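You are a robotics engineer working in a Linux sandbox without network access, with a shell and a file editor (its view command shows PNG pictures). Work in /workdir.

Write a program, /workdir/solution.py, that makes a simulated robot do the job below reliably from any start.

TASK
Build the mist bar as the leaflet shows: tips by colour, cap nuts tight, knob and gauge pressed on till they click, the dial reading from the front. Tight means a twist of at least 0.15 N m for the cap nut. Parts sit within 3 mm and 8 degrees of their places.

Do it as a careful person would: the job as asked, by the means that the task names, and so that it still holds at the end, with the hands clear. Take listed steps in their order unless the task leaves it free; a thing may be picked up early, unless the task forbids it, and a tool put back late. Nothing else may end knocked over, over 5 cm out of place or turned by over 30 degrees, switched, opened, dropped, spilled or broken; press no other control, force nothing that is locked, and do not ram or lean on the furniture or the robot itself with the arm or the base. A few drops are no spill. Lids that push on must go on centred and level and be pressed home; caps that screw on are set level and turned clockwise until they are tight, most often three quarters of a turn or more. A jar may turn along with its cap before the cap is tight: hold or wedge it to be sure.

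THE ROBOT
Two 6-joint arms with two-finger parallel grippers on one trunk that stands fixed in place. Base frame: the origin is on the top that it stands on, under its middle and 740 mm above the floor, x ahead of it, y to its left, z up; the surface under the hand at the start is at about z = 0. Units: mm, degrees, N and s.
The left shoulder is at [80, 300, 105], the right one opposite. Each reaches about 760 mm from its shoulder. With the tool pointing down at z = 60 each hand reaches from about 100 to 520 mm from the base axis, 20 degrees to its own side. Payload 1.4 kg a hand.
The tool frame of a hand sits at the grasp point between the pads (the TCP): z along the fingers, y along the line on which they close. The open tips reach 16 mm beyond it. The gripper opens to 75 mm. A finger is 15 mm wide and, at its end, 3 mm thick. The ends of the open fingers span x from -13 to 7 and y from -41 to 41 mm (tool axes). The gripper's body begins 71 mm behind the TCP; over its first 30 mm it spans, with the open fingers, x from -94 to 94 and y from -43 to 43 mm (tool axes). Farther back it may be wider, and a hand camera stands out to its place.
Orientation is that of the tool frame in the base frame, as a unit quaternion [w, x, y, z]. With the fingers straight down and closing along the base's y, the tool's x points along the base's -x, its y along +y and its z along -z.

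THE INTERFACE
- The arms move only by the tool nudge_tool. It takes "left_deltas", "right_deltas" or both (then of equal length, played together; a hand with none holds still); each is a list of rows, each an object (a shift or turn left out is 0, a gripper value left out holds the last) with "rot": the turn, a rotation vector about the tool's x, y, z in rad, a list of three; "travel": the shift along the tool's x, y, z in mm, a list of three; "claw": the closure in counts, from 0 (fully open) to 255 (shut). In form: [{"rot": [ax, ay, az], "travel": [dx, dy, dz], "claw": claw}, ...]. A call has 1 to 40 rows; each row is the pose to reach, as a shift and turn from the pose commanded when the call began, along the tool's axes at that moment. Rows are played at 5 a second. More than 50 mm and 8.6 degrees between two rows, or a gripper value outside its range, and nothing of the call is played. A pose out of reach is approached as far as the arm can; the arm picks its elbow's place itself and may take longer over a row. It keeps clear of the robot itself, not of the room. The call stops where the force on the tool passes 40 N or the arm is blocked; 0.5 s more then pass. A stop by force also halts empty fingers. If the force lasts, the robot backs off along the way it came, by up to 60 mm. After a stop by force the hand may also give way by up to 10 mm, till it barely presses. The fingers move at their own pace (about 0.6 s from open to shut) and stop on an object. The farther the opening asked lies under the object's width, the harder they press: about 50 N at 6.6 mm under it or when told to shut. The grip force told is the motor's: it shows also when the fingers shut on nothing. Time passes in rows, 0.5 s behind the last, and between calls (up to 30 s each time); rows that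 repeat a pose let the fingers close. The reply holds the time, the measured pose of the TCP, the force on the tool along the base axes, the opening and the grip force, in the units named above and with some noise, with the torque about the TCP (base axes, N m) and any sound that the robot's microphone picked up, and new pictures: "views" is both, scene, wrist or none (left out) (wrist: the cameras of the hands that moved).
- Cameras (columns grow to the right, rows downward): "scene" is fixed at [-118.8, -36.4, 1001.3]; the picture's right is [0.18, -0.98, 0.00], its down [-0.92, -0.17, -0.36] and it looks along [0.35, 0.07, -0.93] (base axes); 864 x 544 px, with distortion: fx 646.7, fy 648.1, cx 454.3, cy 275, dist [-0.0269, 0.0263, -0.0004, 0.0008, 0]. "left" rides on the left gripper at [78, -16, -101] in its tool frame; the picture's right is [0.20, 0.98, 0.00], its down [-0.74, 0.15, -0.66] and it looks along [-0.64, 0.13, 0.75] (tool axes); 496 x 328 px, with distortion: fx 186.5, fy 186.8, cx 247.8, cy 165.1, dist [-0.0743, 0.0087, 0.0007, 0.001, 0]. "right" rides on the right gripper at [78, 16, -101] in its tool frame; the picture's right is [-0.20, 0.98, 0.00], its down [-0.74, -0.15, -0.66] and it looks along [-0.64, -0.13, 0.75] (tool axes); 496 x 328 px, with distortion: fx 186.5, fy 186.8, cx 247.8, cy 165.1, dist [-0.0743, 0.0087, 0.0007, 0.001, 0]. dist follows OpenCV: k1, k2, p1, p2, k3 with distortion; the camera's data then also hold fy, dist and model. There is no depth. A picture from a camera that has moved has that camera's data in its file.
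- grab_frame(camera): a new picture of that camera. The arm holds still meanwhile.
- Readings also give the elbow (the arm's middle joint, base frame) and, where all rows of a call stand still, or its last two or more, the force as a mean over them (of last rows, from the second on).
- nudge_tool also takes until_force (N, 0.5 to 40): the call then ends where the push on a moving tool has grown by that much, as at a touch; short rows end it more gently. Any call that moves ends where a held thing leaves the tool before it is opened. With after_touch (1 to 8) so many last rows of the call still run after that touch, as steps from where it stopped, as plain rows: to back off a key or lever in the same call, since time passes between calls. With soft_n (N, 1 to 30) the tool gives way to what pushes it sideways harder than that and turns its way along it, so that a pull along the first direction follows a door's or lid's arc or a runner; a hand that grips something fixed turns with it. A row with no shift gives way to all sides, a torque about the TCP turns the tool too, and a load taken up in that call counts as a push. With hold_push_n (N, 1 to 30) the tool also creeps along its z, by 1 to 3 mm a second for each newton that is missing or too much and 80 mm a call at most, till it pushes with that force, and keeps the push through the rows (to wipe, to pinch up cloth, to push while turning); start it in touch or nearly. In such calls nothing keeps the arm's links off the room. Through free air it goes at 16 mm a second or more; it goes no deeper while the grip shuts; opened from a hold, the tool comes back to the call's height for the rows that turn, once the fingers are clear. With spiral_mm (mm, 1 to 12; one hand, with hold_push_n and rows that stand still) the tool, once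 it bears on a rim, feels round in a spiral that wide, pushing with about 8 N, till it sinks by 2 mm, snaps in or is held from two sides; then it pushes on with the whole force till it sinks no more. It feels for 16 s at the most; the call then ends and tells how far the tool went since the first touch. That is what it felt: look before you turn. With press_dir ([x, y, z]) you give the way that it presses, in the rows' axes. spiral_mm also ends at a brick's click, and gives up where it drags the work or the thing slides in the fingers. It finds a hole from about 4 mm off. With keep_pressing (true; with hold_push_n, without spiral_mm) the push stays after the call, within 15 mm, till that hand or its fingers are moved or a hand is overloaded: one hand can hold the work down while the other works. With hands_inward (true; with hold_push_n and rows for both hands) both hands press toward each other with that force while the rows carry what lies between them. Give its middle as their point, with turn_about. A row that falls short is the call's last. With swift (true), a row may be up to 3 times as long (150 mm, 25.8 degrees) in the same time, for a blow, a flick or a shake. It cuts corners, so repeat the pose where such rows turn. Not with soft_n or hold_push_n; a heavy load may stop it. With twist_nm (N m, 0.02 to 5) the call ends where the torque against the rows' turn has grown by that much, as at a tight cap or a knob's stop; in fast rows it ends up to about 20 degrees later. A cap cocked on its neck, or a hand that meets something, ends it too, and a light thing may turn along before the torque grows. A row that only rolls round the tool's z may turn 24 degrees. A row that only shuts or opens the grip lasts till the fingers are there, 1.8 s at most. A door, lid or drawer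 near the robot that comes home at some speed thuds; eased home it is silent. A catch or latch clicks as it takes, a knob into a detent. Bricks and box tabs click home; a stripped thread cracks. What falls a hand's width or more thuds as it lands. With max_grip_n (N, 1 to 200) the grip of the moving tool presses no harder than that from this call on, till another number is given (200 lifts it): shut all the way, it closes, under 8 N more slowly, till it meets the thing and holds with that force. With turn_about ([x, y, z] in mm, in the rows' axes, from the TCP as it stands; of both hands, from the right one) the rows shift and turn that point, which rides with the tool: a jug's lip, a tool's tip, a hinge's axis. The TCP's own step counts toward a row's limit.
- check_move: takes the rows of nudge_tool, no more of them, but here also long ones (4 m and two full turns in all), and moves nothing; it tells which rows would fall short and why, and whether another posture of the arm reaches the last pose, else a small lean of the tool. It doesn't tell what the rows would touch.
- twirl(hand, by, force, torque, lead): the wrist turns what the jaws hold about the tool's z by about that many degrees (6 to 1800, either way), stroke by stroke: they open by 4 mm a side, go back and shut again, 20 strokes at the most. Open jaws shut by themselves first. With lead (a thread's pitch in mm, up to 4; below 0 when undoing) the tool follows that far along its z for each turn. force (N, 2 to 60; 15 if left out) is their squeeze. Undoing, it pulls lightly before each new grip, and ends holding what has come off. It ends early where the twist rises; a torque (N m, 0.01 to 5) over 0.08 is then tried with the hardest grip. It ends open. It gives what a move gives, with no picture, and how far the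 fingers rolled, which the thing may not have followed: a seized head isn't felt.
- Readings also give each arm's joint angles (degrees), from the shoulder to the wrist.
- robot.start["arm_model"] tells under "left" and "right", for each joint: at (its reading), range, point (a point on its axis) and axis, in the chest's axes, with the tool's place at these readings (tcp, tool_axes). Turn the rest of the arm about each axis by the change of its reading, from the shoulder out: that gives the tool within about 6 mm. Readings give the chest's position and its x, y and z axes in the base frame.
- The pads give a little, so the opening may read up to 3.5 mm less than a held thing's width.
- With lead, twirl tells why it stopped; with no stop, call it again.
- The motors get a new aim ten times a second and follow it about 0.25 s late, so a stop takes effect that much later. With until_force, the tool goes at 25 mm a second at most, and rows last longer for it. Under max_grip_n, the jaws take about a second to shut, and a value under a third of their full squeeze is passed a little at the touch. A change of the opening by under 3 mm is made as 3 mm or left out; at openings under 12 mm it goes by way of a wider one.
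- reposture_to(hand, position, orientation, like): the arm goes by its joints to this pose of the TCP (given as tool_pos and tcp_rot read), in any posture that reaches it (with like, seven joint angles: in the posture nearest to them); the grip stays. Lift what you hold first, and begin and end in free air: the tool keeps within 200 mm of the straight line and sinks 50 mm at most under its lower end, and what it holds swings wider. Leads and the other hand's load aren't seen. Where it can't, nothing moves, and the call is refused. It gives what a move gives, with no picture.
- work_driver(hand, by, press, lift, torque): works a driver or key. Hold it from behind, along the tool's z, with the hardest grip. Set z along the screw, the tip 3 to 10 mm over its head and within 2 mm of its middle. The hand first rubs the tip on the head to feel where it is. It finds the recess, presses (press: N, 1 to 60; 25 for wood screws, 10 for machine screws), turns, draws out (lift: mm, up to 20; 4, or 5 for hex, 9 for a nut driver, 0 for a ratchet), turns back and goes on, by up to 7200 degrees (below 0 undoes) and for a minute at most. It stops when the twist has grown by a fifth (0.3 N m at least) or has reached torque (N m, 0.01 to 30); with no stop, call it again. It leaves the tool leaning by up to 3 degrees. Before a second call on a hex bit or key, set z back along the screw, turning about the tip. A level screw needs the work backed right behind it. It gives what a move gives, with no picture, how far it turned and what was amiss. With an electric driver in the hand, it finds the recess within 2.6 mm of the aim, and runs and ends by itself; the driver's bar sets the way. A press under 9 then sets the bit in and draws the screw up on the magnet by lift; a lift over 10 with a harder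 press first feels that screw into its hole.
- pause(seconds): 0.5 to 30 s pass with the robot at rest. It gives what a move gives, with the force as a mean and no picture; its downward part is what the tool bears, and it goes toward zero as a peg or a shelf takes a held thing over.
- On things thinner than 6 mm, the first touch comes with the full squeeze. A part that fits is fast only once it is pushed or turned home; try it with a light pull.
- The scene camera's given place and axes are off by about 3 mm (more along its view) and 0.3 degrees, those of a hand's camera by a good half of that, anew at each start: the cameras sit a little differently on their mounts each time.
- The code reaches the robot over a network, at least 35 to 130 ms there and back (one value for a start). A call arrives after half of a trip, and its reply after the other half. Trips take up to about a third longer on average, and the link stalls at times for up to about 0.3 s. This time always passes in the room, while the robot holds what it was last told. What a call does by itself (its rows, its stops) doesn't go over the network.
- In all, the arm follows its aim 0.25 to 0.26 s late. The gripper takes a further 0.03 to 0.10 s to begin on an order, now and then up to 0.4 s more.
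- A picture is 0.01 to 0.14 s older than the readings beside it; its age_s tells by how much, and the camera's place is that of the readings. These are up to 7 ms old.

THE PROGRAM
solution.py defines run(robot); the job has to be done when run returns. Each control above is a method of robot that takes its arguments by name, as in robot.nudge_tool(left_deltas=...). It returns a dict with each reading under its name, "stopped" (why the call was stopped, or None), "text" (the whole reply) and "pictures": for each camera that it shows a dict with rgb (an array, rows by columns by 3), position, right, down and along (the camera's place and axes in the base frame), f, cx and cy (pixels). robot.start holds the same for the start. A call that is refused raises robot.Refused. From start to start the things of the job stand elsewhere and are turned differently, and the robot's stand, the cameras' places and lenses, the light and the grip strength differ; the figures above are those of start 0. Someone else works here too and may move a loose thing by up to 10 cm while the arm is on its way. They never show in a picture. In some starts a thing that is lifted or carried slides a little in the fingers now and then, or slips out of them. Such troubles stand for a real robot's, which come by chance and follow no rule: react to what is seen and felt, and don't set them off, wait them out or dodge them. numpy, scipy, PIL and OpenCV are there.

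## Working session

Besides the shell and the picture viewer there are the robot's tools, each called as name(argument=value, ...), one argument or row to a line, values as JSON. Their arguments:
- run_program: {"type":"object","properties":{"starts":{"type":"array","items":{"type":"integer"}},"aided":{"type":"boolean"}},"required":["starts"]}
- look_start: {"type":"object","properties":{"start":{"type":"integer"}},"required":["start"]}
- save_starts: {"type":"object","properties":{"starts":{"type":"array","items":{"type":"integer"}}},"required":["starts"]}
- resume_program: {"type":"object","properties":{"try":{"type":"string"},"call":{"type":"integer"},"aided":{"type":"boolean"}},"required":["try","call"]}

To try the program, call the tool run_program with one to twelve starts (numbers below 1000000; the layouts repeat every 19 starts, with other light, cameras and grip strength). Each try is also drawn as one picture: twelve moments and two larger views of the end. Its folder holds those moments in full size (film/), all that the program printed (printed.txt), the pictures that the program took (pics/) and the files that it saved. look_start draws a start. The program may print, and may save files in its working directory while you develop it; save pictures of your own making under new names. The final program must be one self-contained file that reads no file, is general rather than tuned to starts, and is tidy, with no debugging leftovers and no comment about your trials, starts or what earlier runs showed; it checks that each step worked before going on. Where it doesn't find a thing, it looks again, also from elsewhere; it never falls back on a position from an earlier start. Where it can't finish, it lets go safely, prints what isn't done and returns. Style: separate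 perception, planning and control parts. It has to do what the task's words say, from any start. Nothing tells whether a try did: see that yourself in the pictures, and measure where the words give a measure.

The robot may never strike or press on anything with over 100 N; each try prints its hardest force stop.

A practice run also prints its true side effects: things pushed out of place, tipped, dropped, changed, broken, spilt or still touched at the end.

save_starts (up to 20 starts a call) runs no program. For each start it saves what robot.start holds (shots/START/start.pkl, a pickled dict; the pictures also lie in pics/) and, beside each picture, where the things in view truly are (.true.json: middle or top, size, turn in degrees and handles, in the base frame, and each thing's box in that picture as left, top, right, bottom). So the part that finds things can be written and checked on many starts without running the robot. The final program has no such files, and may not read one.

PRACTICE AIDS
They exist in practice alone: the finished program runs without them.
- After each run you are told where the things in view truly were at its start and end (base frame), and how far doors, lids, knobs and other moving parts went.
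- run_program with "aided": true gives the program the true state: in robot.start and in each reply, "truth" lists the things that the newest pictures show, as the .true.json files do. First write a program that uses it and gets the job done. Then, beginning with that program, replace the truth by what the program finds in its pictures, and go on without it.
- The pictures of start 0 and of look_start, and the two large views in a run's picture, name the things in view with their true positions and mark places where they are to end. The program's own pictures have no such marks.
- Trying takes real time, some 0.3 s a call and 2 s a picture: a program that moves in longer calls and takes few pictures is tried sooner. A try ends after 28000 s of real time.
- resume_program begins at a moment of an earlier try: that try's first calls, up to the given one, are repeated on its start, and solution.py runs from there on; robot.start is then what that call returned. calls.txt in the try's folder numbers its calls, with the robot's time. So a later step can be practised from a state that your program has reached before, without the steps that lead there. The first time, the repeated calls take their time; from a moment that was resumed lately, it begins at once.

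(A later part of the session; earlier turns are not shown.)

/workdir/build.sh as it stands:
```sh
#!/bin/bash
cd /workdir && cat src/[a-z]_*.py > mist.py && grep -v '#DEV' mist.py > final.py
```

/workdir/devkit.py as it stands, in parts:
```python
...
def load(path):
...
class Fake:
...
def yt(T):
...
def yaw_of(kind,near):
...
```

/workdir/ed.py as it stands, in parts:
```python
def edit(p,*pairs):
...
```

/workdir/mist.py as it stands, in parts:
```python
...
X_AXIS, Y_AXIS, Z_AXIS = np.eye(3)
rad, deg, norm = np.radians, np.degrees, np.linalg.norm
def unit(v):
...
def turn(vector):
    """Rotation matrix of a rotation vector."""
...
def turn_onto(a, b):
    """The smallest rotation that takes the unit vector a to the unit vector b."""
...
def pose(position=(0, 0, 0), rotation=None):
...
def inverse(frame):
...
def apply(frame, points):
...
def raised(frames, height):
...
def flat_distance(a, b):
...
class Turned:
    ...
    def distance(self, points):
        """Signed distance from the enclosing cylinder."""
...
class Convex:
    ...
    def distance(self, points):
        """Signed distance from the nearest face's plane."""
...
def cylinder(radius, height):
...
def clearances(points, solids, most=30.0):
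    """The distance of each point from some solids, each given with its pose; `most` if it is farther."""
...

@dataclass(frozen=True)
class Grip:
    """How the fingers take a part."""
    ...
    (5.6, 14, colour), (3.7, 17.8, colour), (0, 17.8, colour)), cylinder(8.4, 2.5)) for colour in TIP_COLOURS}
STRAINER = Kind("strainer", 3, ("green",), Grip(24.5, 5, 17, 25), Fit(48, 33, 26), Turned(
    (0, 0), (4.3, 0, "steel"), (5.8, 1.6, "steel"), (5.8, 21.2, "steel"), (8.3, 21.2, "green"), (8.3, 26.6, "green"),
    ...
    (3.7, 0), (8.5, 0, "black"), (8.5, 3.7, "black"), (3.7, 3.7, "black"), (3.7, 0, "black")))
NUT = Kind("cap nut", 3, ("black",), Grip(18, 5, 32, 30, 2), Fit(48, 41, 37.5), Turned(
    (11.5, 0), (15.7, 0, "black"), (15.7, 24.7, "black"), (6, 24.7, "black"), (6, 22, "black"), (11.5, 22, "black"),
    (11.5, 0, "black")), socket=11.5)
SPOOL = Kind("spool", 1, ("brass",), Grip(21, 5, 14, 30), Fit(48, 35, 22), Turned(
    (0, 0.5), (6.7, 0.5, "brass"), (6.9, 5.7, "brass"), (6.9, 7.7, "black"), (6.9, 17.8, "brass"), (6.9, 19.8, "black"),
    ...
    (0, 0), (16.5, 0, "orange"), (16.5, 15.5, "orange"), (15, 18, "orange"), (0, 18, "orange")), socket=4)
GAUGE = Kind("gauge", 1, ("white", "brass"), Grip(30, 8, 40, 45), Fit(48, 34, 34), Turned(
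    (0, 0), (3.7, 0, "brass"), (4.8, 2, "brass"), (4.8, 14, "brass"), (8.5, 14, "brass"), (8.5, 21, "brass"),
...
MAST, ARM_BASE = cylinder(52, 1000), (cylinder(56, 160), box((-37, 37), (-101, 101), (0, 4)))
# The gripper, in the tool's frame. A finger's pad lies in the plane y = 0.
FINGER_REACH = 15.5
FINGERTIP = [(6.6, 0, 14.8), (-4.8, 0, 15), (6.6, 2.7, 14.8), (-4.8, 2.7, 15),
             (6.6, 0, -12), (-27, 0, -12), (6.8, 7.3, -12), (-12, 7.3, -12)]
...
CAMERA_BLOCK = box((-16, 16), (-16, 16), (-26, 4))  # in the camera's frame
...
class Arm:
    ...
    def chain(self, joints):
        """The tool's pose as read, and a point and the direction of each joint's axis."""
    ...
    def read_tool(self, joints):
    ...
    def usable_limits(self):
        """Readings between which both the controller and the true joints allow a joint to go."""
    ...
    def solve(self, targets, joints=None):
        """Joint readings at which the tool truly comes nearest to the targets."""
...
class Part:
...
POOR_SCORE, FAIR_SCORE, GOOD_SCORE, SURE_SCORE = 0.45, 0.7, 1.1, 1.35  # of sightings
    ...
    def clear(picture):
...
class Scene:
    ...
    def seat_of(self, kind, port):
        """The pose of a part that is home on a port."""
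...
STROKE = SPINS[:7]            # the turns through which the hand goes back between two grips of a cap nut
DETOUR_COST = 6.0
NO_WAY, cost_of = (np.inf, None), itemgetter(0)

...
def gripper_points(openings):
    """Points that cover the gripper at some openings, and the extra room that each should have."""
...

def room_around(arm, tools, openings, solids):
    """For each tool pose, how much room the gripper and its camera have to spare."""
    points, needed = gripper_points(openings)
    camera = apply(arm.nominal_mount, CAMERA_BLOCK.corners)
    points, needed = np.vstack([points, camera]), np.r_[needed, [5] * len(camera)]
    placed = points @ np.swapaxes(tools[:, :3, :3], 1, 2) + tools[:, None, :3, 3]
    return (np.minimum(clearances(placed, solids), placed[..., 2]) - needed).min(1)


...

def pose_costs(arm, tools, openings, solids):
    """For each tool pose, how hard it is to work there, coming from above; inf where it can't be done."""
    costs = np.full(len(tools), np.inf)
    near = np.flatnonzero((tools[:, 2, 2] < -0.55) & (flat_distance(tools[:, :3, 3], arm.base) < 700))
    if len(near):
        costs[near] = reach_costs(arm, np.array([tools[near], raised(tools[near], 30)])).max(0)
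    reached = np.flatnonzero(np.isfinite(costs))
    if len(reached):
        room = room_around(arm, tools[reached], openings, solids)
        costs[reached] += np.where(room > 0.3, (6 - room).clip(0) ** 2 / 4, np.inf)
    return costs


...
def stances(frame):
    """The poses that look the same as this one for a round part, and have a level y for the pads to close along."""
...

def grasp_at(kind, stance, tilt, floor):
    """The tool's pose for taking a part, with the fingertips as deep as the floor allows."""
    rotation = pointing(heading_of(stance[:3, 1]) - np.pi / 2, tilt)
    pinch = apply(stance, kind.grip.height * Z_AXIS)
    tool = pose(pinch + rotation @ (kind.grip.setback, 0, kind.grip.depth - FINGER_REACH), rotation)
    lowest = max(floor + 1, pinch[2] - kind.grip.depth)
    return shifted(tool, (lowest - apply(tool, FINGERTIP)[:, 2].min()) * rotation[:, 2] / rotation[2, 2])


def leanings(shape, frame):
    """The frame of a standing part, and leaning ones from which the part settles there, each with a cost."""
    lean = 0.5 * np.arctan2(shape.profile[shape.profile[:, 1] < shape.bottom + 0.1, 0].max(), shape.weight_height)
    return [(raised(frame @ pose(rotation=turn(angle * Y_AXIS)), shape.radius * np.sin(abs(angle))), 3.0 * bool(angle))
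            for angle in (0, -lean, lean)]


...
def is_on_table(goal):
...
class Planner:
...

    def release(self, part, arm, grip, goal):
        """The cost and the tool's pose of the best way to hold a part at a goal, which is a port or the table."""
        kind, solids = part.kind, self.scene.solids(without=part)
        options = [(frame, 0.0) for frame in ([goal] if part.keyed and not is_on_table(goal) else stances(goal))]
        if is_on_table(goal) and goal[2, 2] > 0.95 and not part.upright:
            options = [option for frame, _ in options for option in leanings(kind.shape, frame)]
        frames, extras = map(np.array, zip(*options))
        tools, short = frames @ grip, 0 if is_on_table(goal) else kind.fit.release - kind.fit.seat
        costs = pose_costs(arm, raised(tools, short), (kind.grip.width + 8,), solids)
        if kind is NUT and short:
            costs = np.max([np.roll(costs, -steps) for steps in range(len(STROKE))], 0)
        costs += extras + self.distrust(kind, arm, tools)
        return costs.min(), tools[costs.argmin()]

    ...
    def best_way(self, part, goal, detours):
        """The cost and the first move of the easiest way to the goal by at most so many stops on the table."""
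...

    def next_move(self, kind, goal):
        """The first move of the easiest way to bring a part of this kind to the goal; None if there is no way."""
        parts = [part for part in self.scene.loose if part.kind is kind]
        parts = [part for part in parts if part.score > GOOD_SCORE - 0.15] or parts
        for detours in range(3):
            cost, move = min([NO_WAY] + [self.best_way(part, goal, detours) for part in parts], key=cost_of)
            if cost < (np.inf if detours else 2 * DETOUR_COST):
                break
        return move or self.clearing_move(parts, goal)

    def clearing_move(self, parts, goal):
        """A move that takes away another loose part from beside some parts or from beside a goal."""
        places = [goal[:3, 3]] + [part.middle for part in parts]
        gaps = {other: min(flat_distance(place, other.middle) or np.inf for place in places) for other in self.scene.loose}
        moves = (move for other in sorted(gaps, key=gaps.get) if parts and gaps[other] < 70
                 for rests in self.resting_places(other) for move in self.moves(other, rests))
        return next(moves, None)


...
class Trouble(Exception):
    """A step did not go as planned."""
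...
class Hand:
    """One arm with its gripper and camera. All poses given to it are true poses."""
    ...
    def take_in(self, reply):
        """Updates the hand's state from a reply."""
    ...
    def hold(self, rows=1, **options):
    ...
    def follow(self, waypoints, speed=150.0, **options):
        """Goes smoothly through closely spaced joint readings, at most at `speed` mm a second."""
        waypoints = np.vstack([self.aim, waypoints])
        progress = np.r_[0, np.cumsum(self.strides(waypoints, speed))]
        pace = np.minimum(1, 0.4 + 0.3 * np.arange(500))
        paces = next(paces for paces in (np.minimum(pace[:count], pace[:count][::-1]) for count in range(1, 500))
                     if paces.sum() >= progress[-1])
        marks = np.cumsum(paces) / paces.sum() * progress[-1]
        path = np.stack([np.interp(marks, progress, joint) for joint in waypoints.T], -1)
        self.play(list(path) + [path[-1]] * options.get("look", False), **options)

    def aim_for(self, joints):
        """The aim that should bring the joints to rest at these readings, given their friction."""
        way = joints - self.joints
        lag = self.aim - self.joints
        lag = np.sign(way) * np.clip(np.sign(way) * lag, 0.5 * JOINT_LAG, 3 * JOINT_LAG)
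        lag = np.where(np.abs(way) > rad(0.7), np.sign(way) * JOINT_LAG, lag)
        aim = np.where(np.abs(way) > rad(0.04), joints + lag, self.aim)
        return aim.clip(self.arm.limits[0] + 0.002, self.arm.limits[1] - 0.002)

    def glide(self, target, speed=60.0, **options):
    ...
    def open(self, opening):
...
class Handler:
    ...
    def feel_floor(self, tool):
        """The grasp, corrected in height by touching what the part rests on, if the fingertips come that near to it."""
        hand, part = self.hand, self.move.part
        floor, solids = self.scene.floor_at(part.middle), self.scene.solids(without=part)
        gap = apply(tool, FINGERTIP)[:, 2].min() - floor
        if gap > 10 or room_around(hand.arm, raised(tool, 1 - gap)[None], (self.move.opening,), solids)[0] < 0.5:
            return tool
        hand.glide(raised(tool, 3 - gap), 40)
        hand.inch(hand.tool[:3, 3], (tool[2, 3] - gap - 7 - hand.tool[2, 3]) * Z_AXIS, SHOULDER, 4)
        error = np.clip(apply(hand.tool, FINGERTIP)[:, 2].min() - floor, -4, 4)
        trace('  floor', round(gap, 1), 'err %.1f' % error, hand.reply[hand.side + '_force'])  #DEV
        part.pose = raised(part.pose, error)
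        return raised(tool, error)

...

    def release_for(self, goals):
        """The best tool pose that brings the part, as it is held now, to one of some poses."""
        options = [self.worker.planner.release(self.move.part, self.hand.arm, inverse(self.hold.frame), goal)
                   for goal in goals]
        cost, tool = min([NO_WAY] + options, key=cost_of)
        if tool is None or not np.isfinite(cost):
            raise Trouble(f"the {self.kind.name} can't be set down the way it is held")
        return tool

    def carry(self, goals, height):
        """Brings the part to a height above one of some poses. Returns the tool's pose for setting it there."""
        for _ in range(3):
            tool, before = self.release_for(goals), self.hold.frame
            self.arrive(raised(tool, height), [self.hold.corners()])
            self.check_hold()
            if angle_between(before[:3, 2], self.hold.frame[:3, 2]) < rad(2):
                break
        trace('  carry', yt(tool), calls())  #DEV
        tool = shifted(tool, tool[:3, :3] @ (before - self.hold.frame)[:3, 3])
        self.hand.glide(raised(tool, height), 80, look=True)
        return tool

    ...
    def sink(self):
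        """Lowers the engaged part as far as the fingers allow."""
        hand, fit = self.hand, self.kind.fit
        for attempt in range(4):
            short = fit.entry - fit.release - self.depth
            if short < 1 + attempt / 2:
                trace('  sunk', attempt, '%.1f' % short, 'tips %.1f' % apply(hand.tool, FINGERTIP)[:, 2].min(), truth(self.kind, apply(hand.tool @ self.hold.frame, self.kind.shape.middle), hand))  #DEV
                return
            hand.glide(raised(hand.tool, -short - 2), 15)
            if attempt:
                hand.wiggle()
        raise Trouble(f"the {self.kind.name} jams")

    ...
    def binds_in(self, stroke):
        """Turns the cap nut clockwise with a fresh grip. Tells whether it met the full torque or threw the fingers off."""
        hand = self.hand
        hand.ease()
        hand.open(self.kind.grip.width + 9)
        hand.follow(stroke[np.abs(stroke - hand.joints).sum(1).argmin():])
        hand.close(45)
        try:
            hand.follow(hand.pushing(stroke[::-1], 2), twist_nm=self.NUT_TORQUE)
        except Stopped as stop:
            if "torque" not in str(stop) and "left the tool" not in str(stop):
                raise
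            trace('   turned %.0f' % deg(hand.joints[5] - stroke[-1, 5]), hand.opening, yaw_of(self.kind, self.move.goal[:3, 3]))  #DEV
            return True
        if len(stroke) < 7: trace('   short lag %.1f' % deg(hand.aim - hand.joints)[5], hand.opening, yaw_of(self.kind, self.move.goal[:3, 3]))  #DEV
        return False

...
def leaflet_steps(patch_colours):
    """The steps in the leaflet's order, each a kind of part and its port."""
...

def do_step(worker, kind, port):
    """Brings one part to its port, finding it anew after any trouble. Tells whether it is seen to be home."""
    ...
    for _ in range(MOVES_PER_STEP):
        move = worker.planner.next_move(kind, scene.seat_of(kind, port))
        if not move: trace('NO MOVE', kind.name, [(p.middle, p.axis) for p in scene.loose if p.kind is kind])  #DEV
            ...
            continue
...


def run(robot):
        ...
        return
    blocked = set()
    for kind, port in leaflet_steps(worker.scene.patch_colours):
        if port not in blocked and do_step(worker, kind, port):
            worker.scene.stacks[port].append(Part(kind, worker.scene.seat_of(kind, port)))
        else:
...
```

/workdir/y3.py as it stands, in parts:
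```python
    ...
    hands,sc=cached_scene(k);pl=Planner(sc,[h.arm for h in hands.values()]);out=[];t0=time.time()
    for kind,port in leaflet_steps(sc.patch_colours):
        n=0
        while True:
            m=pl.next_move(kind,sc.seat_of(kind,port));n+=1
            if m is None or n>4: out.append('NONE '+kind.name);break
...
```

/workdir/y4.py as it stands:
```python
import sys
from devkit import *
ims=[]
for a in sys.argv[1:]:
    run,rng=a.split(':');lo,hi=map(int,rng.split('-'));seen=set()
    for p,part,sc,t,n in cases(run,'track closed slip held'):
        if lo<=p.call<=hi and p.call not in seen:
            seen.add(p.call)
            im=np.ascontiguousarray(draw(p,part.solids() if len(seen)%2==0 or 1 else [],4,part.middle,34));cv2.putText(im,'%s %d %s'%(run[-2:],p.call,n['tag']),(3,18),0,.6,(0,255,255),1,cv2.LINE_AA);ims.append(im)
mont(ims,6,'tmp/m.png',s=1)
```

```bash
cd /workdir; cat > zj.py <<'E'
import sys,glob
from devkit import *
for d in sorted(glob.glob('runs/03*')+glob.glob('runs/02[5-9]*')):
    if not os.path.exists(d+'/log.pkl'): continue
    try: log=load(d+'/log.pkl')
    except Exception: continue
    H={s:Hand(Fake(log[0][2]),s) for s in('left','right')}
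    for i,(n,k,o) in enumerate(log[1:],1):
        if 'out of reach' in o['text']:
            h=H[k['hand']];h.take_in(o);T=h.arm.read_tool(h.joints);why=[l for l in o['text'].split('\n') if 'out of reach' in l][0].partition('(')[2][:110]
            own=[(ARM_BASE[0],pose(h.arm.base))];ends=h.arm.chain(h.joints)[1]
            up=[(cylinder(40,norm(ends[2]-ends[1])),pose(ends[1],turn_onto(Z_AXIS,unit(ends[2]-ends[1]))))]
            print(d[5:],i,h.side,T[:3,3].round(),yt(T),deg(h.joints).round(),'base %.0f upper %.0f mast %.0f'%tuple(room_around(h.arm,raised(T,100)[None],(30,),[(a,raised(b,100)) for a,b in S])[0] for S in(own,up,[(MAST,pose())])),why)
E
python zj.py | cut -c1-230; grep -a -A40 "call 911" runs/032_start20/log.txt | grep -v socket | cut -c1-150 | head -60
```

```text
026_start7 102 left [106. 194.  64.] 0/27 [ 85. -36. 143.  74. 117.  84.] base 4 upper 6 mast 25 row 5: the arm would meet the robot's body; short by 7.0 mm and 0.0 degrees)
026_start7 105 left [106. 194.  63.] -1/27 [ 85. -36. 143.  74. 117.  84.] base 4 upper 6 mast 25 row 2: the arm would meet the robot's body; short by 9.0 mm and 0.0 degrees)
029_start11 245 left [116. 197.  53.] -125/0 [ 77. -28. 142.  66.  90. -47.] base 14 upper 11 mast 25 row 5: the arm would meet the robot's body; short by 6.0 mm and 0.0 degrees)
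029_start11 248 left [116. 196.  51.] -125/0 [ 77. -28. 143.  66.  90. -47.] base 14 upper 11 mast 25 row 2: the arm would meet the robot's body; short by 6.0 mm and 0.0 degrees)
029_start4 817 right [  81. -394.   78.] -91/-35 [-85.   5. 126.  83.  87.   5.] base 24 upper -1 mast 25 row 3: the arm would meet the robot's body; short by 9.0 mm and 2.0 degrees)
029_start4 928 left [ 71. 400.  79.] 91/-32 [-87.   4. 125.  83.  88.   3.] base 25 upper -3 mast 25 row 3: the arm would meet the robot's body; short by 15.0 mm and 3.0 degrees)
029_start4 1038 right [  81. -383.   78.] -92/-35 [-86.   3. 129.  83.  86.   5.] base 12 upper -5 mast 25 row 3: the arm would meet the robot's body; short by 9.0 mm and 2.0 degrees)
029_start4 1148 right [  80. -383.   77.] -91/-35 [-85.   3. 129.  83.  87.   5.] base 13 upper -5 mast 25 row 3: the arm would meet the robot's body; short by 8.0 mm and 2.0 degrees)
029_start7 174 left [106. 194.  62.] 0/27 [ 85. -36. 143.  74. 117.  84.] base 4 upper 7 mast 25 row 5: the arm would meet the robot's body; short by 6.0 mm and 0.0 degrees)
029_start7 177 left [106. 195.  62.] 0/27 [ 85. -36. 143.  74. 117.  84.] base 4 upper 7 mast 25 row 1: the arm would meet the robot's body; short by 3.0 mm and 0.0 degrees)
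031_start10 61 left [125. 151. 163.] -27/-1 [ 59. -14. 108.  87.  91.  32.] base 25 upper 25 mast 25 row 6: joint 4 at its end (1 is at the shoulder); short by 5.0 mm and 2.0 degrees)
031_start10 321 left [124. 150. 163.] -27/-1 [ 60. -14. 108.  87.  91.  33.] base 25 upper 25 mast 25 row 6: joint 4 at its end (1 is at the shoulder); short by 5.0 mm and 2.0 degrees)
031_start10 463 left [117. 168. 168.] -16/3 [ 57. -23. 112.  87.  91.  40.] base 25 upper 25 mast 25 row 8: joint 4 at its end (1 is at the shoulder); short by 6.0 mm and 3.0 degrees)
031_start9 199 right [ 134. -307.  139.] 33/11 [  3. -45. 128.  87.  86. -30.] base -4 upper 2 mast 25 row 4: the arm would meet the robot's body; short by 3.0 mm and 3.0 degrees)
032_start21 188 left [169. 294.  67.] 88/0 [-22. -40. 144.  73.  88.  67.] base -1 upper 8 mast 25 row 4: the arm would meet the robot's body; short by 8.0 mm and 0.0 degrees)
032_start24 785 right [ 206. -139.  124.] -4/-28 [ 28.  12. 102.  88.  72.  28.] base 25 upper 25 mast 25 row 9: joint 4 at its end (1 is at the shoulder); short by 7.0 mm and 7.0 degrees)
032_start24 915 right [ 166. -348.   73.] -118/-40 [-76.  -3. 139.  77.  66.  35.] base 18 upper 18 mast 25 row 3: the arm would meet the robot's body; short by 6.0 mm and 0.0 degrees)
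032_start26 115 left [107. 195.  61.] 0/27 [ 85. -36. 143.  73. 117.  84.] base 3 upper 8 mast 25 row 5: the arm would meet the robot's body; short by 7.0 mm and 0.0 degrees)
032_start26 125 left [171.  14. 155.] -46/-3 [65. 20. 75. 88. 88. 19.] base 25 upper 25 mast 25 row 4: joint 4 at its end (1 is at the shoulder); short by 17.0 mm and 6.0 degrees)
gauge 4 right -105/-39 90/50 cost 13.6 [ 373.64 -456.09   18.75] -> [224.   -50.75  20.28] call 911
   track 1.31 (-7.3 -5.3 0.0) T(0.3 -3.5 6.2) t157 z-3-54
   track 1.18 (1.6 -0.4 -0.0) T(1.0 -2.0 6.2) t157 z-3-54
  floor 1.0 err 3.9 [-0.3, 1.5, 5.6]
   track 1.16 (-2.8 1.7 0.0) T(-1.3 -4.2 2.4) t157 z-3-54
   track 1.18 (0.8 -0.8 0.0) T(-0.3 -3.6 2.4) t157 z-3-54
  take tries 2 miss [ 0.62  0.76 -0.44]
  closed 39.5 mid [ 7.1  -0.52  2.82] T(-0.3 -4.6 2.4) t157 z-3-53
   slip? 1.05/1.18 [-6.53  0.18 -6.38] 20 T(0.4 -1.3 -0.1) t157 z23-80
TROUBLE the gauge can't be set down the way it is held 923
LOOK AGAIN 928
gauge 4 right -105/-39 90/50 cost 17.2 [ 374.95 -450.29   18.75] -> [176.   -66.75  20.28] call 960
   track 1.55 (-0.1 -0.8 0.0) T(1.8 -1.0 0.3) t180 z0-38
   track 1.63 (-2.0 2.0 -0.0) T(-0.7 -2.4 0.3) t180 z0-38
  floor 1.0 err 3.3 [-2.6, 2.2, 7.3]
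   track 1.53 (0.6 -0.8 0.0) T(0.3 -2.0 -3.1) t180 z0-38
   track 1.50 (0.6 -0.1 -0.0) T(0.5 -1.5 -3.1) t180 z0-38
  take tries 2 miss [-0.55 -0.03 -0.58]
  closed 39.1 mid [6.82 0.38 2.35] T(1.5 -1.5 -3.1) t180 z0-38
   slip? 1.28/1.28 [-0.25 -0.03  0.11] -0 T(-0.6 -2.5 -2.8) t180 z27-65
   slip? 1.52/1.52 [-0.97 -0.15  1.25] -0 T(2.0 2.1 -1.4) t91 z76-131
  carry 90/50 977
  put down 1.28 [ 0.01  1.   -0.01] T(2.3 -0.7 -0.0) t90 z-7-48
gauge 4 left -91/46 15/-45 cost 6.4 [174.69 -46.27  20.04] -> [144. -16.   0.] call 985
   track 1.15 (5.2 0.5 0.0) T(1.9 4.5 -0.0) t90 z-7-48
   track 1.14 (-0.1 0.3 -0.0) T(1.7 4.3 -0.0) t90 z-7-48 old
   track 1.14 (-0.0 0.1 0.0) T(1.6 4.3 -0.0) t90 z-7-48 old
   track 1.14 (0.0 0.0 0.0) T(1.6 4.3 -0.0) t90 z-7-48 old
  take tries 2 miss [-0.72 -0.83 -0.18]
  closed 40.3 mid [-8.89 -1.17 19.02] T(1.6 4.3 -0.0) t90 z-7-48
   slip? 0.56/0.68 [-2.36  1.75 -1.46] 0 T(0.8 4.9 -2.8) t89 z19-74
   slip? 1.63/1.63 [1.01 0.18 0.85] 0 T(3.1 -2.2 1.7) t5 z83-126
  carry 15/-45 1000
  put down 1.91 [0. 0. 1.] T(4.1 0.0 0.2) t0 z0-38
gauge 4 right -17/-10 90/-10 cost 3.3 [144.92 -17.01  18.75] -> [ 376.23 -184.85   34.  ] call 1008
   track 1.79 (2.2 1.0 0.0) T(1.7 -0.3 0.2) t0 z0-38
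   track 1.65 (1.4 -0.0 0.0) T(0.4 0.2 0.2) t0 z0-38
   track 1.70 (-0.4 -0.1 -0.0) T(0.8 0.2 0.2) t0 z0-38
  take tries 1 miss [ 0.05 -0.57  0.2 ]
  closed 39.1 mid [-1.48 -0.41 17.67] T(0.8 0.2 0.2) t0 z0-38
   slip? 1.28/1.28 [ 0.14  0.27 -0.45] -0 T(1.4 -0.4 -0.1) t0 z28-66
```

```bash
cd /workdir; grep -av "socket\|torque grew" runs/032_start24/log.txt | sed -n '/call 326/,/cap nut 2/p' | cut -c1-150 | head -50; grep -av "socket\|torque grew" runs/032_start24/log.txt | sed -n '/call 718/,/knob 0/p' | cut -c1-150 | head -70; python y4.py 032_start24:338-348 032_start24:736-752
```

```text
cap nut 1 left -60/10 -90/10 cost 1.2 [274.97 -62.69  12.35] -> [376.02  -1.11  37.5 ] call 326
   track 1.40 (0.6 -0.8 0.0) T(1.4 2.6 0.6) t0 z0-25
   track 1.40 (-0.2 -0.6 -0.0) T(2.0 2.7 0.6) t0 z0-25
   track 1.46 (0.0 0.9 0.0) T(1.2 2.3 0.6) t0 z0-25
   track 1.47 (0.7 1.3 0.0) T(-0.3 2.3 0.6) t0 z0-25
   track 1.44 (-0.5 -0.7 -0.0) T(0.6 2.2 0.6) t0 z0-25
  take tries 3 miss [ 0.16 -0.67  0.49]
  closed 30.4 mid [-1.93  0.43 15.48] T(0.6 2.2 0.6) t0 z0-25
   slip? 1.54/1.54 [-0.52 -0.13  0.73] 0 T(0.3 3.1 1.0) t0 z27-52
   slip? 1.43/1.43 [-0.24  0.08  0.05] 0 T(-0.5 2.9 1.8) t1 z92-117
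  carry -90/10 341
  depth 2.9 T(0.4 2.6 7.9) t1 z48-74
TROUBLE the cap nut does not drop onto its thread 348
   slip? 1.51/1.51 [-0.05 -0.02  0.39] 0 T(-0.2 3.1 -0.2) t0 z87-112
  carry -75/10 353
  put down 1.45 [0. 0. 1.] T(1.1 3.6 0.6) t0 z0-25
LOOK AGAIN 361
cap nut 1 right 60/10 0/10 cost 1.4 [247.11  -0.31  12.35] -> [376.02  -1.11  37.5 ] call 384
   track 1.41 (0.4 2.2 0.0) T(1.6 -0.1 0.6) t0 z0-25
   track 1.51 (-0.1 0.1 -0.0) T(1.7 -0.1 0.6) t0 z0-25
   track 1.50 (0.3 -0.0 0.0) T(1.6 -0.3 0.6) t0 z0-25
   track 1.50 (-0.1 0.3 -0.0) T(1.9 -0.4 0.6) t0 z0-25
   track 1.52 (0.3 -0.3 0.0) T(1.5 -0.5 0.6) t0 z0-25
  take tries 3 miss [0.18 0.11 0.29]
  closed 30.4 mid [-1.51 -0.23 16.15] T(1.5 -0.5 0.6) t0 z0-25
   slip? 1.45/1.45 [-0.01 -0.05 -0.29] 0 T(1.2 0.2 -0.3) t0 z28-53
   slip? 1.44/1.44 [-0.28 -0.1   0.63] 0 T(0.2 0.7 2.2) t0 z90-116
  carry 0/11 399
  depth 8.2 T(-0.8 -0.6 2.8) t0 z43-68
  stroke 0 [371.59   0.52  65.82] 1/10 T(-0.3 0.8 5.5) t0 z43-68 yaw 93 
  stroke 11 [370.91   0.02  64.91] 1/10 T(-0.3 0.8 1.5) t0 z39-64 yaw -163 
   turned 49 30.1 yaw 147
  stroke 12 [370.67  -4.5   67.07] 40/9 T(0.3 0.8 1.5) t0 z38-63 yaw 147 
   short lag 4.8 30.4 yaw 143
  stroke 13 [375.17  -2.84  63.5 ] 65/9 T(0.6 0.6 1.5) t0 z38-63 yaw 143 
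   turned 25 30.4 yaw 142
  stroke 14 [376.72   0.99  65.79] 65/11 T(0.6 0.6 1.5) t0 z38-63 yaw 142 
   short lag 3.9 30.3 yaw 141
  stroke 15 [376.06  -1.43  66.13] 64/10 T(0.6 0.6 1.5) t0 z38-63 yaw 141 
  stroke 16 [374.63  -0.02  65.5 ] 3/10 T(-0.3 0.8 1.5) t0 z38-63 yaw 139 
  STOP stopped in row 9 (right hand): the held thing left the tool; the commanded pose is now the 495
   turned 52 0.0 yaw 137
  stroke 17 [350.27 -22.76  70.39] 37/3 T(0.2 0.8 1.5) t0 z38-63 yaw 137 
  home? T(0.2 0.8 1.1) t0 z38-63 yaw 137
LOOK AGAIN 497
   seen_on 1.43 0.90 -0.0
   seen_on 1.53 0.90 -0.8
   seen_on 1.54 0.89 1.0
   seen_on 1.56 0.92 0.3
cap nut 2 right 75/10 -15/10 cost 1.3 [158.57 -15.01  12.35] -> [376.12 -61.11  37.5 ] call 528
spool 0 left 0/0 0/0 cost 2.5 [ 117.   -122.6    18.75] -> [375.9   63.89  22.  ] call 718
   track 1.10 (1.4 -0.4 0.0) T(0.6 2.0 0.2) t0 z0-38
   track 1.08 (-0.6 0.0 -0.0) T(1.2 2.0 0.2) t0 z0-38
   track 1.11 (1.9 0.2 0.0) T(-0.7 1.8 0.2) t0 z0-38
   track 1.09 (1.4 0.1 0.0) T(-2.1 1.7 0.2) t0 z0-38
   track 1.15 (-0.2 0.1 -0.0) T(-1.9 1.6 0.2) t0 z0-38
   track 1.13 (0.9 0.1 0.0) T(-2.8 1.5 0.2) t0 z0-38
   track 1.13 (-1.9 -0.1 -0.0) T(-0.9 1.6 0.2) t0 z0-38
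   track 1.08 (1.0 0.1 0.0) T(-1.9 1.5 0.2) t0 z0-38
  take tries 5 miss [-1.59 -1.59  2.32]
  closed 13.0 mid [ 0.27  1.3  10.81] T(-1.9 2.5 1.2) t1 z1-39
   slip? 1.18/1.18 [ 0.29  0.12 -0.32] 0 T(-1.3 0.7 0.2) t0 z27-66
   slip? 1.19/1.19 [ 0.11 -0.28 -0.11] 0 T(-2.6 2.4 5.0) t1 z91-129
  carry -45/1 737
   hover 1 (0.2 -4.9 -2.6) lean 2 T(-3.7 -1.2 5.1) t2 z56-94
   rim z 5.6 then (3.0 -3.5 0.1) T(-0.3 0.8 -0.2) t3 z48-86
   hover 5 (-0.7 -0.2 -2.4) lean 0 T(0.0 0.1 0.4) t1 z50-89
  peck 3.8 [-0.7, 0.1, -0.1]
TROUBLE the spool jams 756
   slip? 1.13/1.13 [0.28 0.15 0.26] -0 T(0.9 1.3 -3.3) t1 z80-119
  carry -75/1 761
  put down 1.13 [0. 0. 1.] T(1.3 2.9 0.2) t0 z0-38
LOOK AGAIN 769
  REACH 13.49309274644277 ['right hand out of reach, approached as far as the arm can: row 9 (row 9: joint 4 at its end (1 is at the shoulder); short 
spool 0 left -75/0 -75/0 cost 2.2 [176.44 -47.61  18.75] -> [375.9   63.89  22.  ] call 791
   track 1.11 (0.4 -0.0 0.0) T(1.5 3.0 0.2) t0 z0-38
   track 1.10 (-0.1 -0.7 -0.0) T(2.2 3.1 0.2) t0 z0-38
   track 1.08 (0.9 2.1 0.0) T(-0.1 3.4 0.2) t0 z0-38
   track 1.11 (0.3 0.9 0.0) T(-1.1 3.4 0.2) t0 z0-38
   track 1.10 (-0.8 -0.8 -0.0) T(-0.1 2.8 0.2) t0 z0-38
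   track 1.14 (1.5 0.2 0.0) T(-0.6 4.2 0.2) t0 z0-38
   track 1.08 (-0.3 -1.0 -0.0) T(0.4 4.2 0.2) t0 z0-38
   track 1.10 (-1.1 -0.6 -0.0) T(1.2 3.3 0.2) t0 z0-38
  take tries 5 miss [-0.58  1.14 -0.62]
  closed 12.9 mid [ 2.98  0.39 12.76] T(1.2 3.3 0.2) t2 z0-38
   slip? 1.09/1.09 [ 0.03  0.07 -0.35] 0 T(0.3 1.7 -0.9) t2 z27-65
   slip? 1.13/1.13 [ 0.03  0.01 -0.13] 0 T(-0.4 1.0 1.6) t1 z90-129
  carry -75/0 809
   hover 3 (0.4 -5.4 -1.9) lean 1 T(-1.5 -0.8 2.9) t1 z53-91
   rim z 3.0 then (1.1 -4.9 0.1) T(-0.6 0.4 -0.2) t2 z48-86
   hover 4 (-0.9 -0.5 -2.9) lean 2 T(-0.6 -0.4 -1.1) t2 z50-89
  peck 4.5 [-0.9, 0.1, -0.2]
  sunk 1 1.3 tips 49.4 T(-1.4 -0.2 -0.5) t3 z35-74
  home? T(-0.8 0.0 -0.2) t0 z22-60 yaw 112
   seen_on 1.34 0.86 0.3
knob 0 left 30/0 0/0 cost 0.8 [491.83 163.32   9.  ] -> [375.9   63.89  48.  ] call 827
```

View /workdir/tmp/m.png

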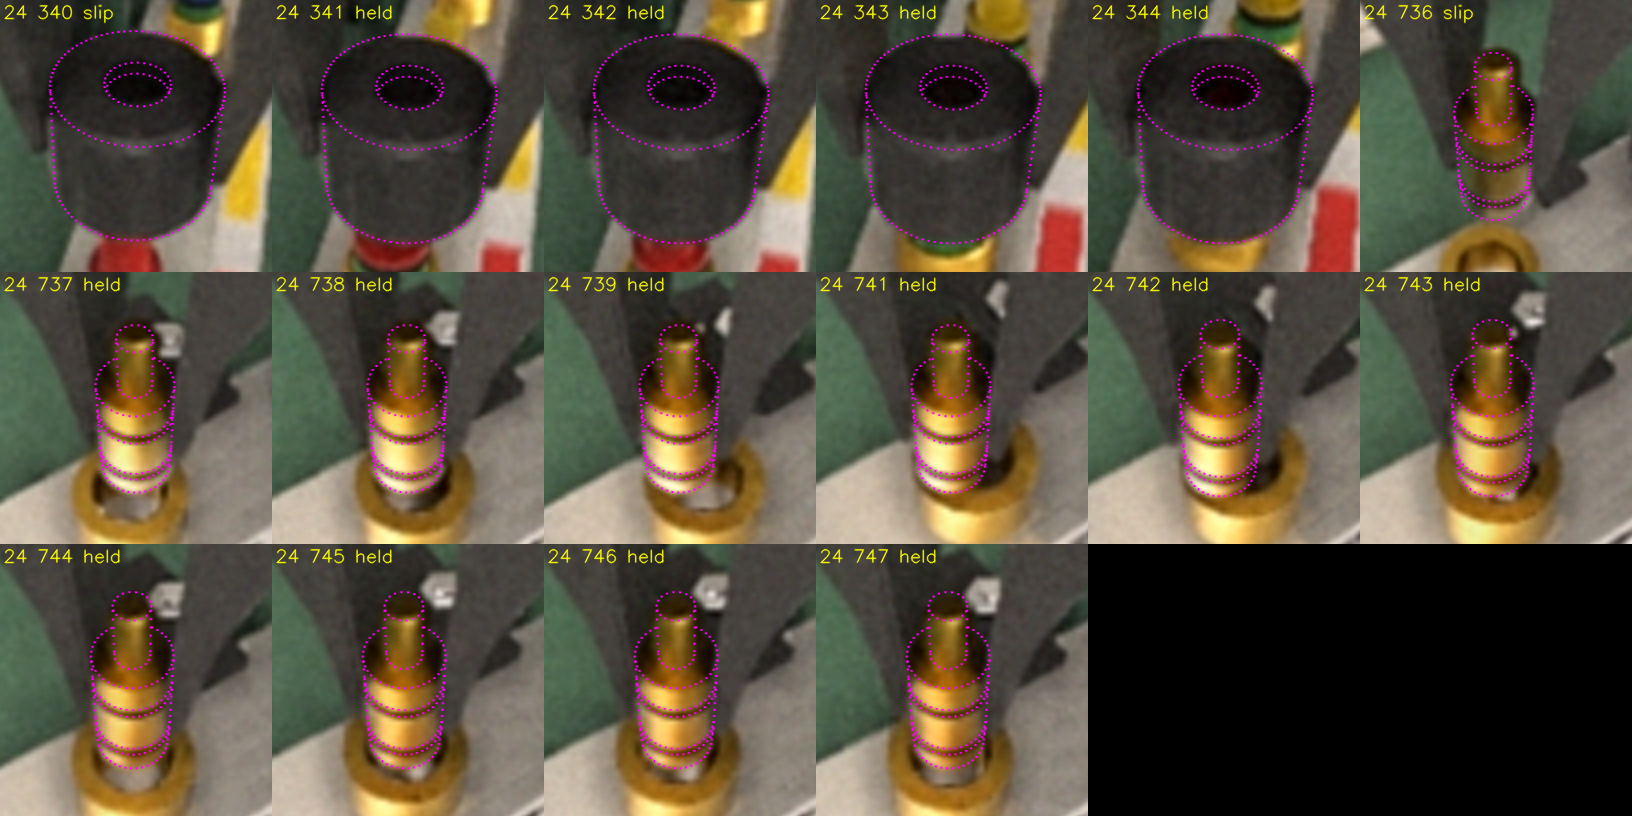

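```bash
cd /workdir; cat > zk.py <<'E'
import sys,glob
from devkit import *
for d in sorted(sum([glob.glob('runs/%s*'%a) for a in sys.argv[1:]],[])):
    log=pickle.load(open(d+'/log.pkl','rb'));rows=[];last=0;prev=None
    def nut(o,s):
        T=[t for t in o.get('truth') or [] if 'nut' in t['name'] and norm((np.array(t['centre'])-o[s+'_tool_pos'])[:2])<40];return T[0]['yaw'] if T else np.nan
    def flush():
        if rows: print(d[9:],s0[0],len(rows),' '.join(rows[max(0,min(10,len(rows)-3)):]))
        rows.clear()
    for i,(n,k,o) in enumerate(log):
        if 'twist_nm' in k:
            if i-last>9: flush()
            last=i;s0=s=k['hand'];b=log[i-1][2];dy=-((nut(o,s)-nut(b,s)+180)%360-180)
            mv=norm(np.array(o[s+'_tool_pos'])-b[s+'_tool_pos'])
            rows.append('[%s%.0f/%.0f %.2f%s]'%('S' if o['stopped'] and 'torque' in o['stopped'] else 'L' if o['stopped'] else '',dy,o[s+'_joint angles'][6]-b[s+'_joint angles'][6],o[s+'_ft_torque'][2],' mv%.0f'%mv if mv>8 else ''))
    flush()
E
python zk.py 032
```

```text
start19 l 14 [89/-81 0.05] [89/-81 0.09] [S39/-35 -0.03] [S2/-2 -0.03]
start19 l 16 [89/-86 0.08] [88/-86 0.06] [S43/-41 -0.05] [12/-24 0.76] [S-0/-1 -0.11] [S-0/-1 -0.19]
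start19 r 14 [88/86 0.08 mv8] [89/86 0.00] [S57/55 -0.07] [S3/3 -0.12]
start20 l 14 [89/-86 0.03] [89/-86 0.04 mv8] [S42/-41 -0.06] [S5/-9 -0.07]
start20 r 16 [89/86 0.10] [89/86 0.07] [S53/78 0.04] [1/25 0.61] [S-1/2 -0.19] [S-0/1 -0.09]
start20 r 14 [90/81 0.05] [89/81 0.09] [S28/26 -0.06] [S2/1 0.00]
start21 l 14 [89/-79 0.06] [89/-79 0.10] [S29/-26 0.00] [S2/-2 -0.06]
start21 l 14 [88/-80 0.13] [89/-80 0.04] [S29/-26 -0.02] [S5/-5 -0.04]
start21 r 14 [90/81 0.04] [89/82 0.08] [S39/34 -0.01] [S3/5 -0.10]
start22 r 14 [89/81 0.08] [90/81 -0.02] [S38/34 -0.02] [S1/3 -0.06]
start22 r 14 [89/80 0.06 mv9] [90/80 0.07] [S36/31 -0.04] [S3/3 0.00]
start22 r 14 [90/80 0.04] [90/80 0.05] [S21/17 -0.01] [S2/2 -0.03]
start23 r 16 [89/89 0.03] [89/89 0.02 mv10] [42/87 0.27 mv14] [S-0/4 -0.08] [2/28 0.33] [L1/54 0.01 mv26]
start23 r 14 [89/86 0.04] [88/86 0.08] [S48/49 -0.07] [S-0/2 -0.05]
start23 r 14 [90/81 0.04] [89/81 0.07] [S29/26 0.05] [S-1/1 -0.07]
start24 r 18 [89/86 0.03] [89/86 0.05] [S50/48 -0.07] [4/24 0.64] [S1/25 -0.01] [1/24 0.55] [2/83 0.41] [L2/51 0.00 mv32]
start24 r 14 [88/86 0.07] [89/86 0.09] [S34/34 0.02] [S8/14 -0.07]
start24 r 14 [89/81 0.03] [89/80 0.07] [S45/41 -0.04] [S-2/2 -0.08]
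start25 l 14 [89/-81 0.01] [89/-81 0.04] [S31/-29 -0.09] [S3/-3 -0.03]
start25 l 14 [88/-86 0.03] [89/-87 0.11 mv8] [S38/-38 -0.08] [S-1/-3 -0.09]
start25 r 14 [88/86 0.01] [89/86 0.03 mv10] [S43/45 -0.05] [S2/11 -0.02]
start26 r 17 [89/87 0.05 mv9] [89/86 0.07 mv9] [S43/42 -0.07] [2/26 0.50] [S1/14 -0.07] [1/27 0.30] [S1/18 -0.13]
start26 r 14 [89/86 0.04 mv9] [88/86 0.06 mv9] [S38/40 -0.16] [S12/20 -0.07]
start26 r 14 [90/80 0.06] [89/80 0.08] [S26/24 -0.05] [S2/2 -0.03]
```

```bash
cd /workdir; cat ed.py; cat > e1.py <<'E'
from ed import edit
edit('b',
 ("FINGER_REACH = 15.5\n", "FINGER_REACH = 16.0\nFINGER_END = [(7, 0, FINGER_REACH), (-8, 0, FINGER_REACH)]  # what touches first; the tips look a little smaller\n"),
 ("Grip(24.5, 5, 17, 25)","Grip(24.5, 6, 17, 25)"),("Grip(18, 5, 32, 30, 2)","Grip(18, 6, 32, 30, 2)"),
 ("Grip(21, 5, 14, 30)","Grip(21, 5.5, 14, 30)"),("Grip(30, 8, 40, 45)","Grip(30, 9, 40, 45)"))
edit('f',
 (("def room_around(", "def pose_costs("), '''def hand_points(arm, tools, openings):
    """For each tool pose, points that cover the gripper and its camera; and the extra room that each should have."""
    points, needed = gripper_points(openings)
    camera = apply(arm.nominal_mount, CAMERA_BLOCK.corners)
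    placed = np.vstack([points, camera]) @ np.swapaxes(tools[..., :3, :3], -1, -2) + tools[..., None, :3, 3]
    return placed, np.r_[needed, [5] * len(camera)]


def room_around(arm, tools, openings, solids):
    """For each tool pose, how much room the gripper and its camera have to spare."""
    placed, needed = hand_points(arm, tools, openings)
    return (np.minimum(clearances(placed, solids), placed[..., 2]) - needed).min(1)


def room_to_own_arm(arm, tools, shoulders, elbows):
    """For each posture, how far the hand is from its own upper arm and base."""
    placed, needed = hand_points(arm, tools, (30,))
    spans, points = (elbows - shoulders)[..., None, :], placed - shoulders[..., None, :]
    shares = ((points * spans).sum(-1) / (spans ** 2).sum(-1)).clip(0, 1)
    upper = norm(points - shares[..., None] * spans, axis=-1) - 40
    return (np.minimum(upper, ARM_BASE[0].distance(placed - arm.base)) - needed).min(-1)


def reach_costs(arm, tools):
    """For each tool pose, how awkward it is for the arm; inf where it is out of reach."""
    joints = arm.solve(tools)
    miss = arm.tool(joints) - tools
    low, high = arm.usable_limits()
    spare = deg(np.minimum(joints - low, high - joints)).min(-1)
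    reached = (norm(miss[..., :3, 3], axis=-1) < 0.5) & (np.abs(miss[..., :3, :3]).max((-1, -2)) < 0.005) & (spare > 1.5)
    readings, points, _ = arm.chain(joints)
    links = np.linspace(points[..., [1, 2, 3], :], points[..., [2, 3, 5], :], 7)
    room = np.minimum(flat_distance(links, (0, 0)) - 100, flat_distance(links, arm.base * (1, -1, 1)) - 150).min((0, -1))
    own_room = room_to_own_arm(arm, readings, points[..., 1, :], points[..., 2, :])
    stretch = flat_distance(tools[..., :3, 3], arm.base) - STEADY_REACH
    shortfalls = np.array([(10 - spare) / 4.5, (40 - room) / 20, (20 - own_room) / 3, stretch / 45])
    return np.where(reached & (room > 0), (shortfalls.clip(0) ** 2).sum(0) + 0.4 * joints[..., 5] ** 2, np.inf)


'''),
 ("DETOUR_COST = 6.0\n","STEADY_REACH = 450.0          # farther out the arm sways and sticks\nDETOUR_COST = 6.0\n"),
 ("apply(tool, FINGERTIP)[:, 2].min()) * rotation","fingertip_height(tool)) * rotation"),
 ("def grasp_at(", '''def fingertip_height(tool):
    return apply(tool, FINGER_END)[:, 2].min()


def grasp_at('''),
 (("def leanings(", "@dataclass\nclass Move"), '''def leaning(shape, frame, angle):
    """A part's pose, turned about its y and set on the table."""
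    frame = frame @ pose(rotation=turn(angle * Y_AXIS))
    radii, heights = shape.profile.T
    return raised(frame, (radii * norm(frame[:2, 2]) - heights * frame[2, 2]).max() - frame[2, 3])


def safe_lean(shape):
    """A lean from which a part surely falls back onto its foot."""
    return 0.5 * np.arctan2(shape.profile[shape.profile[:, 1] < shape.bottom + 0.1, 0].max(), shape.weight_height)


'''),
 (("    def release(self","        frames, extras ="), '''    def release(self, part, arm, grip, goal, lean=0.0):
        """The cost and the tool's pose of the best way to hold a part at a goal, which is a port or the table.

        On the table it may lean either way by the given angle.
        """
        kind, solids = part.kind, self.scene.solids(without=part)
        options = [(frame, 0.0) for frame in ([goal] if part.keyed and not is_on_table(goal) else stances(goal))]
        if is_on_table(goal):
            lean = lean or safe_lean(kind.shape) * (goal[2, 2] > 0.95 and not part.upright)
            options = [(leaning(kind.shape, frame, angle), 3.0 * bool(angle))
                       for frame, _ in options for angle in {0, -lean, lean}]
'''),
 (("    def next_move(self","    def clearing_move"), '''    def best_choice(self, parts, goals):
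        """Of some like parts, that one for the first goal which leaves the easiest moves for all the goals."""
        costs = [[min(self.best_way(part, goal, 0)[0], 2 * DETOUR_COST) for part in parts] for goal in goals[:len(parts)]]
        return parts[linear_sum_assignment(np.square(costs))[1][0]]

    def next_move(self, kind, goals):
        """The first move of the easiest way to bring a part of this kind to the first goal; None if there is no way."""
        parts = [part for part in self.scene.loose if part.kind is kind]
        choices = [part for part in parts if part.score > GOOD_SCORE - 0.15] or parts
        if len(choices) > 1:
            choices = [self.best_choice(choices, goals)]
        for detours in range(3):
            cost, move = min([NO_WAY] + [self.best_way(part, goals[0], detours) for part in choices], key=cost_of)
            if cost < (np.inf if detours else 2 * DETOUR_COST):
                break
            choices = parts if detours else choices
        return move or self.clearing_move(parts, goals[0])

'''))
edit('g',
 ("        waypoints = np.vstack([self.aim, waypoints])\n","        waypoints = np.vstack([self.aim, self.within_limits(waypoints)])\n"),
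 ("        aim = np.where(np.abs(way) > rad(0.04), joints + lag, self.aim)\n        return aim.clip(self.arm.limits[0] + 0.002, self.arm.limits[1] - 0.002)\n",
  "        return self.within_limits(np.where(np.abs(way) > rad(0.04), joints + lag, self.aim))\n\n    def within_limits(self, joints):\n        return np.clip(joints, self.arm.limits[0] + rad(0.8), self.arm.limits[1] - rad(0.8))\n"))
edit('i',
 ("gap = apply(tool, FINGERTIP)[:, 2].min() - floor","gap = fingertip_height(tool) - floor"),
 ("np.clip(apply(hand.tool, FINGERTIP)[:, 2].min() - floor, -4, 4)","np.clip(fingertip_height(hand.tool) - floor, -4, 4)"),
 (("    def release_for(","    def carry("),'''    def release_for(self, goals):
        """The best tool pose that brings the part, as it is held now, to one of some poses.

        On the table it is set down as near to such a pose as the arm can turn it.
        """
        for lean in rad(np.arange(0, 91, 15) if is_on_table(goals[0]) else [0]):
            cost, tool = min((self.worker.planner.release(self.move.part, self.hand.arm, inverse(self.hold.frame), goal, lean)
                              for goal in goals), key=cost_of)
            if np.isfinite(cost):
                return tool
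        raise Trouble(f"the {self.kind.name} can't be set down the way it is held")

'''),
 ("            if short < 1 + attempt / 2:\n","            if short < 1 + attempt / 2 or attempt > 1 and short < 0.4 * self.depth:\n"),
 ("yaw_of(self.kind, self.move.goal[:3, 3]))  #DEV\n        return False","yaw_of(self.kind, self.move.goal[:3, 3]))  #DEV\n        return hand.reply[hand.side + \"_ft_torque\"][2] > self.NUT_TORQUE"))
edit('j',
 ("def do_step(worker, kind, port):","def do_step(worker, kind, port, later_ports):"),
 ("worker.planner.next_move(kind, scene.seat_of(kind, port))","worker.planner.next_move(kind, [scene.seat_of(kind, each) for each in (port, *later_ports)])"),
 ("""    blocked = set()
    for kind, port in leaflet_steps(worker.scene.patch_colours):
        if port not in blocked and do_step(worker, kind, port):
""","""    steps, blocked = leaflet_steps(worker.scene.patch_colours), set()
    for number, (kind, port) in enumerate(steps, 1):
        later_ports = [other for each, other in steps[number:] if each is kind and other not in blocked]
        if port not in blocked and do_step(worker, kind, port, later_ports):
"""))
E
python e1.py && ./build.sh; sed -i 's/for kind,port in leaflet_steps(sc.patch_colours):/steps=leaflet_steps(sc.patch_colours)\n    for i,(kind,port) in enumerate(steps):/; s/pl.next_move(kind,sc.seat_of(kind,port))/pl.next_move(kind,[sc.seat_of(kind,q) for e,q in steps[i:] if e is kind])/' y3.py;  export OMP_NUM_THREADS=1; (python y3.py 0 1 2 3 4 5 6 7 8 9 > tmp/y3a.txt 2>&1 &) ; python y3.py 10 11 12 13 14 15 16 17 18 > tmp/y3b.txt 2>&1; sleep 40; cat tmp/y3a.txt tmp/y3b.txt | cut -c1-220
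```

```text
def edit(p,*pairs):
    p=p if '/' in p or p.endswith('.py') else __import__('glob').glob(f'/workdir/src/{p}_*.py')[0]
    s=open(p).read()
    for a,b in pairs:
        if isinstance(a,tuple):
            assert s.count(a[0])==1,(p,a[0],s.count(a[0]))
            i=s.index(a[0]);j=s.index(a[1],i) if a[1] else len(s);s=s[:i]+b+s[j:]
        else:
            assert s.count(a)==1,(p,a,s.count(a))
            s=s.replace(a,b)
    open(p,'w').write(s)
0 27s str1:2 str2+:2 str3:8 sea1:2 sea2:2 sea3:2 red1:9 yel2:2 blu3:4 cap1:0 cap2:1 cap3:1 spo0:1 kno0:0 gau4:0
1 22s str1:2 str2:4 str3:2 sea1:2 sea2:2 sea3:1 red1:5 yel2:2 blu3:5 cap1:1 cap2:1 cap3:0 spo0:2 kno0:1 gau4:0
2 24s str1:1 str2:1 str3:5 sea1:11 sea2:2 sea3:2 red1:9 yel2:4 blu3:5 cap1:0 cap2:0 cap3:0 spo0:1 kno0:0 gau4:0
3 24s str1:1 str2:1 str3:2 sea1:1 sea2:1 sea3:2 red1:4 yel2:4 blu3:3 cap1:0 cap2:0 cap3:1 spo0:2 kno0:1 gau4:0
4 36s str1:4 str2:3 str3:1 sea1:2 sea2:2 sea3:1 red1:4 yel2:2 blu3:4 cap1:1 cap2:1 cap3:0 spo0++:1 kno0:0 gau4:0
5 24s str1:2 str2:4 str3:3 sea1:2 sea2:4 sea3:2 red1:7 yel2:2 blu3:6 cap1:1 cap2:1 cap3:0 spo0:2 kno0:1 gau4:0
6 28s str1:2 str2:1 str3:2 sea1:1 sea2:2 sea3:3 red1:11 yel2:2 blu3:4 cap1:0 cap2:1 cap3:1 spo0+:1 kno0:0 gau4:1
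7 20s str1:2 str2:5 str3:3 sea1:2 sea2:2 sea3:1 red1:4 yel2:2 blu3:1 cap1:1 cap2:1 cap3:0 spo0:5 kno0:1 gau4:0
8 21s str1:2 str2:4 str3:2 sea1:2 sea2:1 sea3:1 red1:3 yel2:1 blu3:1 cap1:0 cap2:0 cap3:0 spo0:2 kno0:0 gau4:0
9 21s str1:6 str2:1 str3:8 sea1:1 sea2:1 sea3:1 red1:2 yel2:1 blu3:3 cap1:0 cap2:0 cap3:0 spo0:1 kno0:1 gau4:0
10 24s str1:1 str2:1 str3:1 sea1:1 sea2:1 sea3:1 red1:4 yel2:1 blu3:3 cap1:1 cap2:0 cap3:0 spo0:1 kno0:3 gau4:0
11 19s str1:1 str2:12 str3:1 sea1:1 sea2:1 sea3:1 red1:3 yel2:8 blu3:2 cap1:0 cap2:0 cap3:0 spo0:1 kno0:0 gau4:0
12 26s str1:1 str2:2 str3:1 sea1:1 sea2:2 sea3:2 red1:7 yel2:5 blu3:5 cap1:0 cap2:1 cap3:1 spo0:1 kno0:0 gau4:0
13 25s str1:6 str2:1 str3:1 sea1:1 sea2:1 sea3:1 red1:4 yel2:4 blu3:4 cap1:0 cap2:0 cap3:0 spo0:3 kno0:2 gau4:0
14 25s str1:1 str2:2 str3:2 sea1:11 sea2:2 sea3:3 red1:9 yel2:5 blu3:2 cap1:0 cap2:1 cap3:1 spo0:1 kno0:0 gau4:1
15 31s str1:2 str2:2 str3:1 sea1:2 sea2:2 sea3:2 red1+:2 yel2:2 blu3:4 cap1:1 cap2:1 cap3:0 spo0:1 kno0:0 gau4:0
16 29s str1:9 str2:2 str3:1 sea1:3 sea2:2 sea3:2 red1+:1 yel2:2 blu3:3 cap1:0 cap2:1 cap3:0 spo0:5 kno0:0 gau4:0
17 21s str1:2 str2:1 str3:1 sea1:2 sea2:2 sea3:1 red1:4 yel2:2 blu3:4 cap1:1 cap2:1 cap3:0 spo0:5 kno0:1 gau4:0
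18 23s str1:1 str2:1 str3:2 sea1:1 sea2:1 sea3:1 red1:1 yel2:4 blu3:4 cap1:0 cap2:0 cap3:0 spo0:1 kno0:1 gau4:0
```

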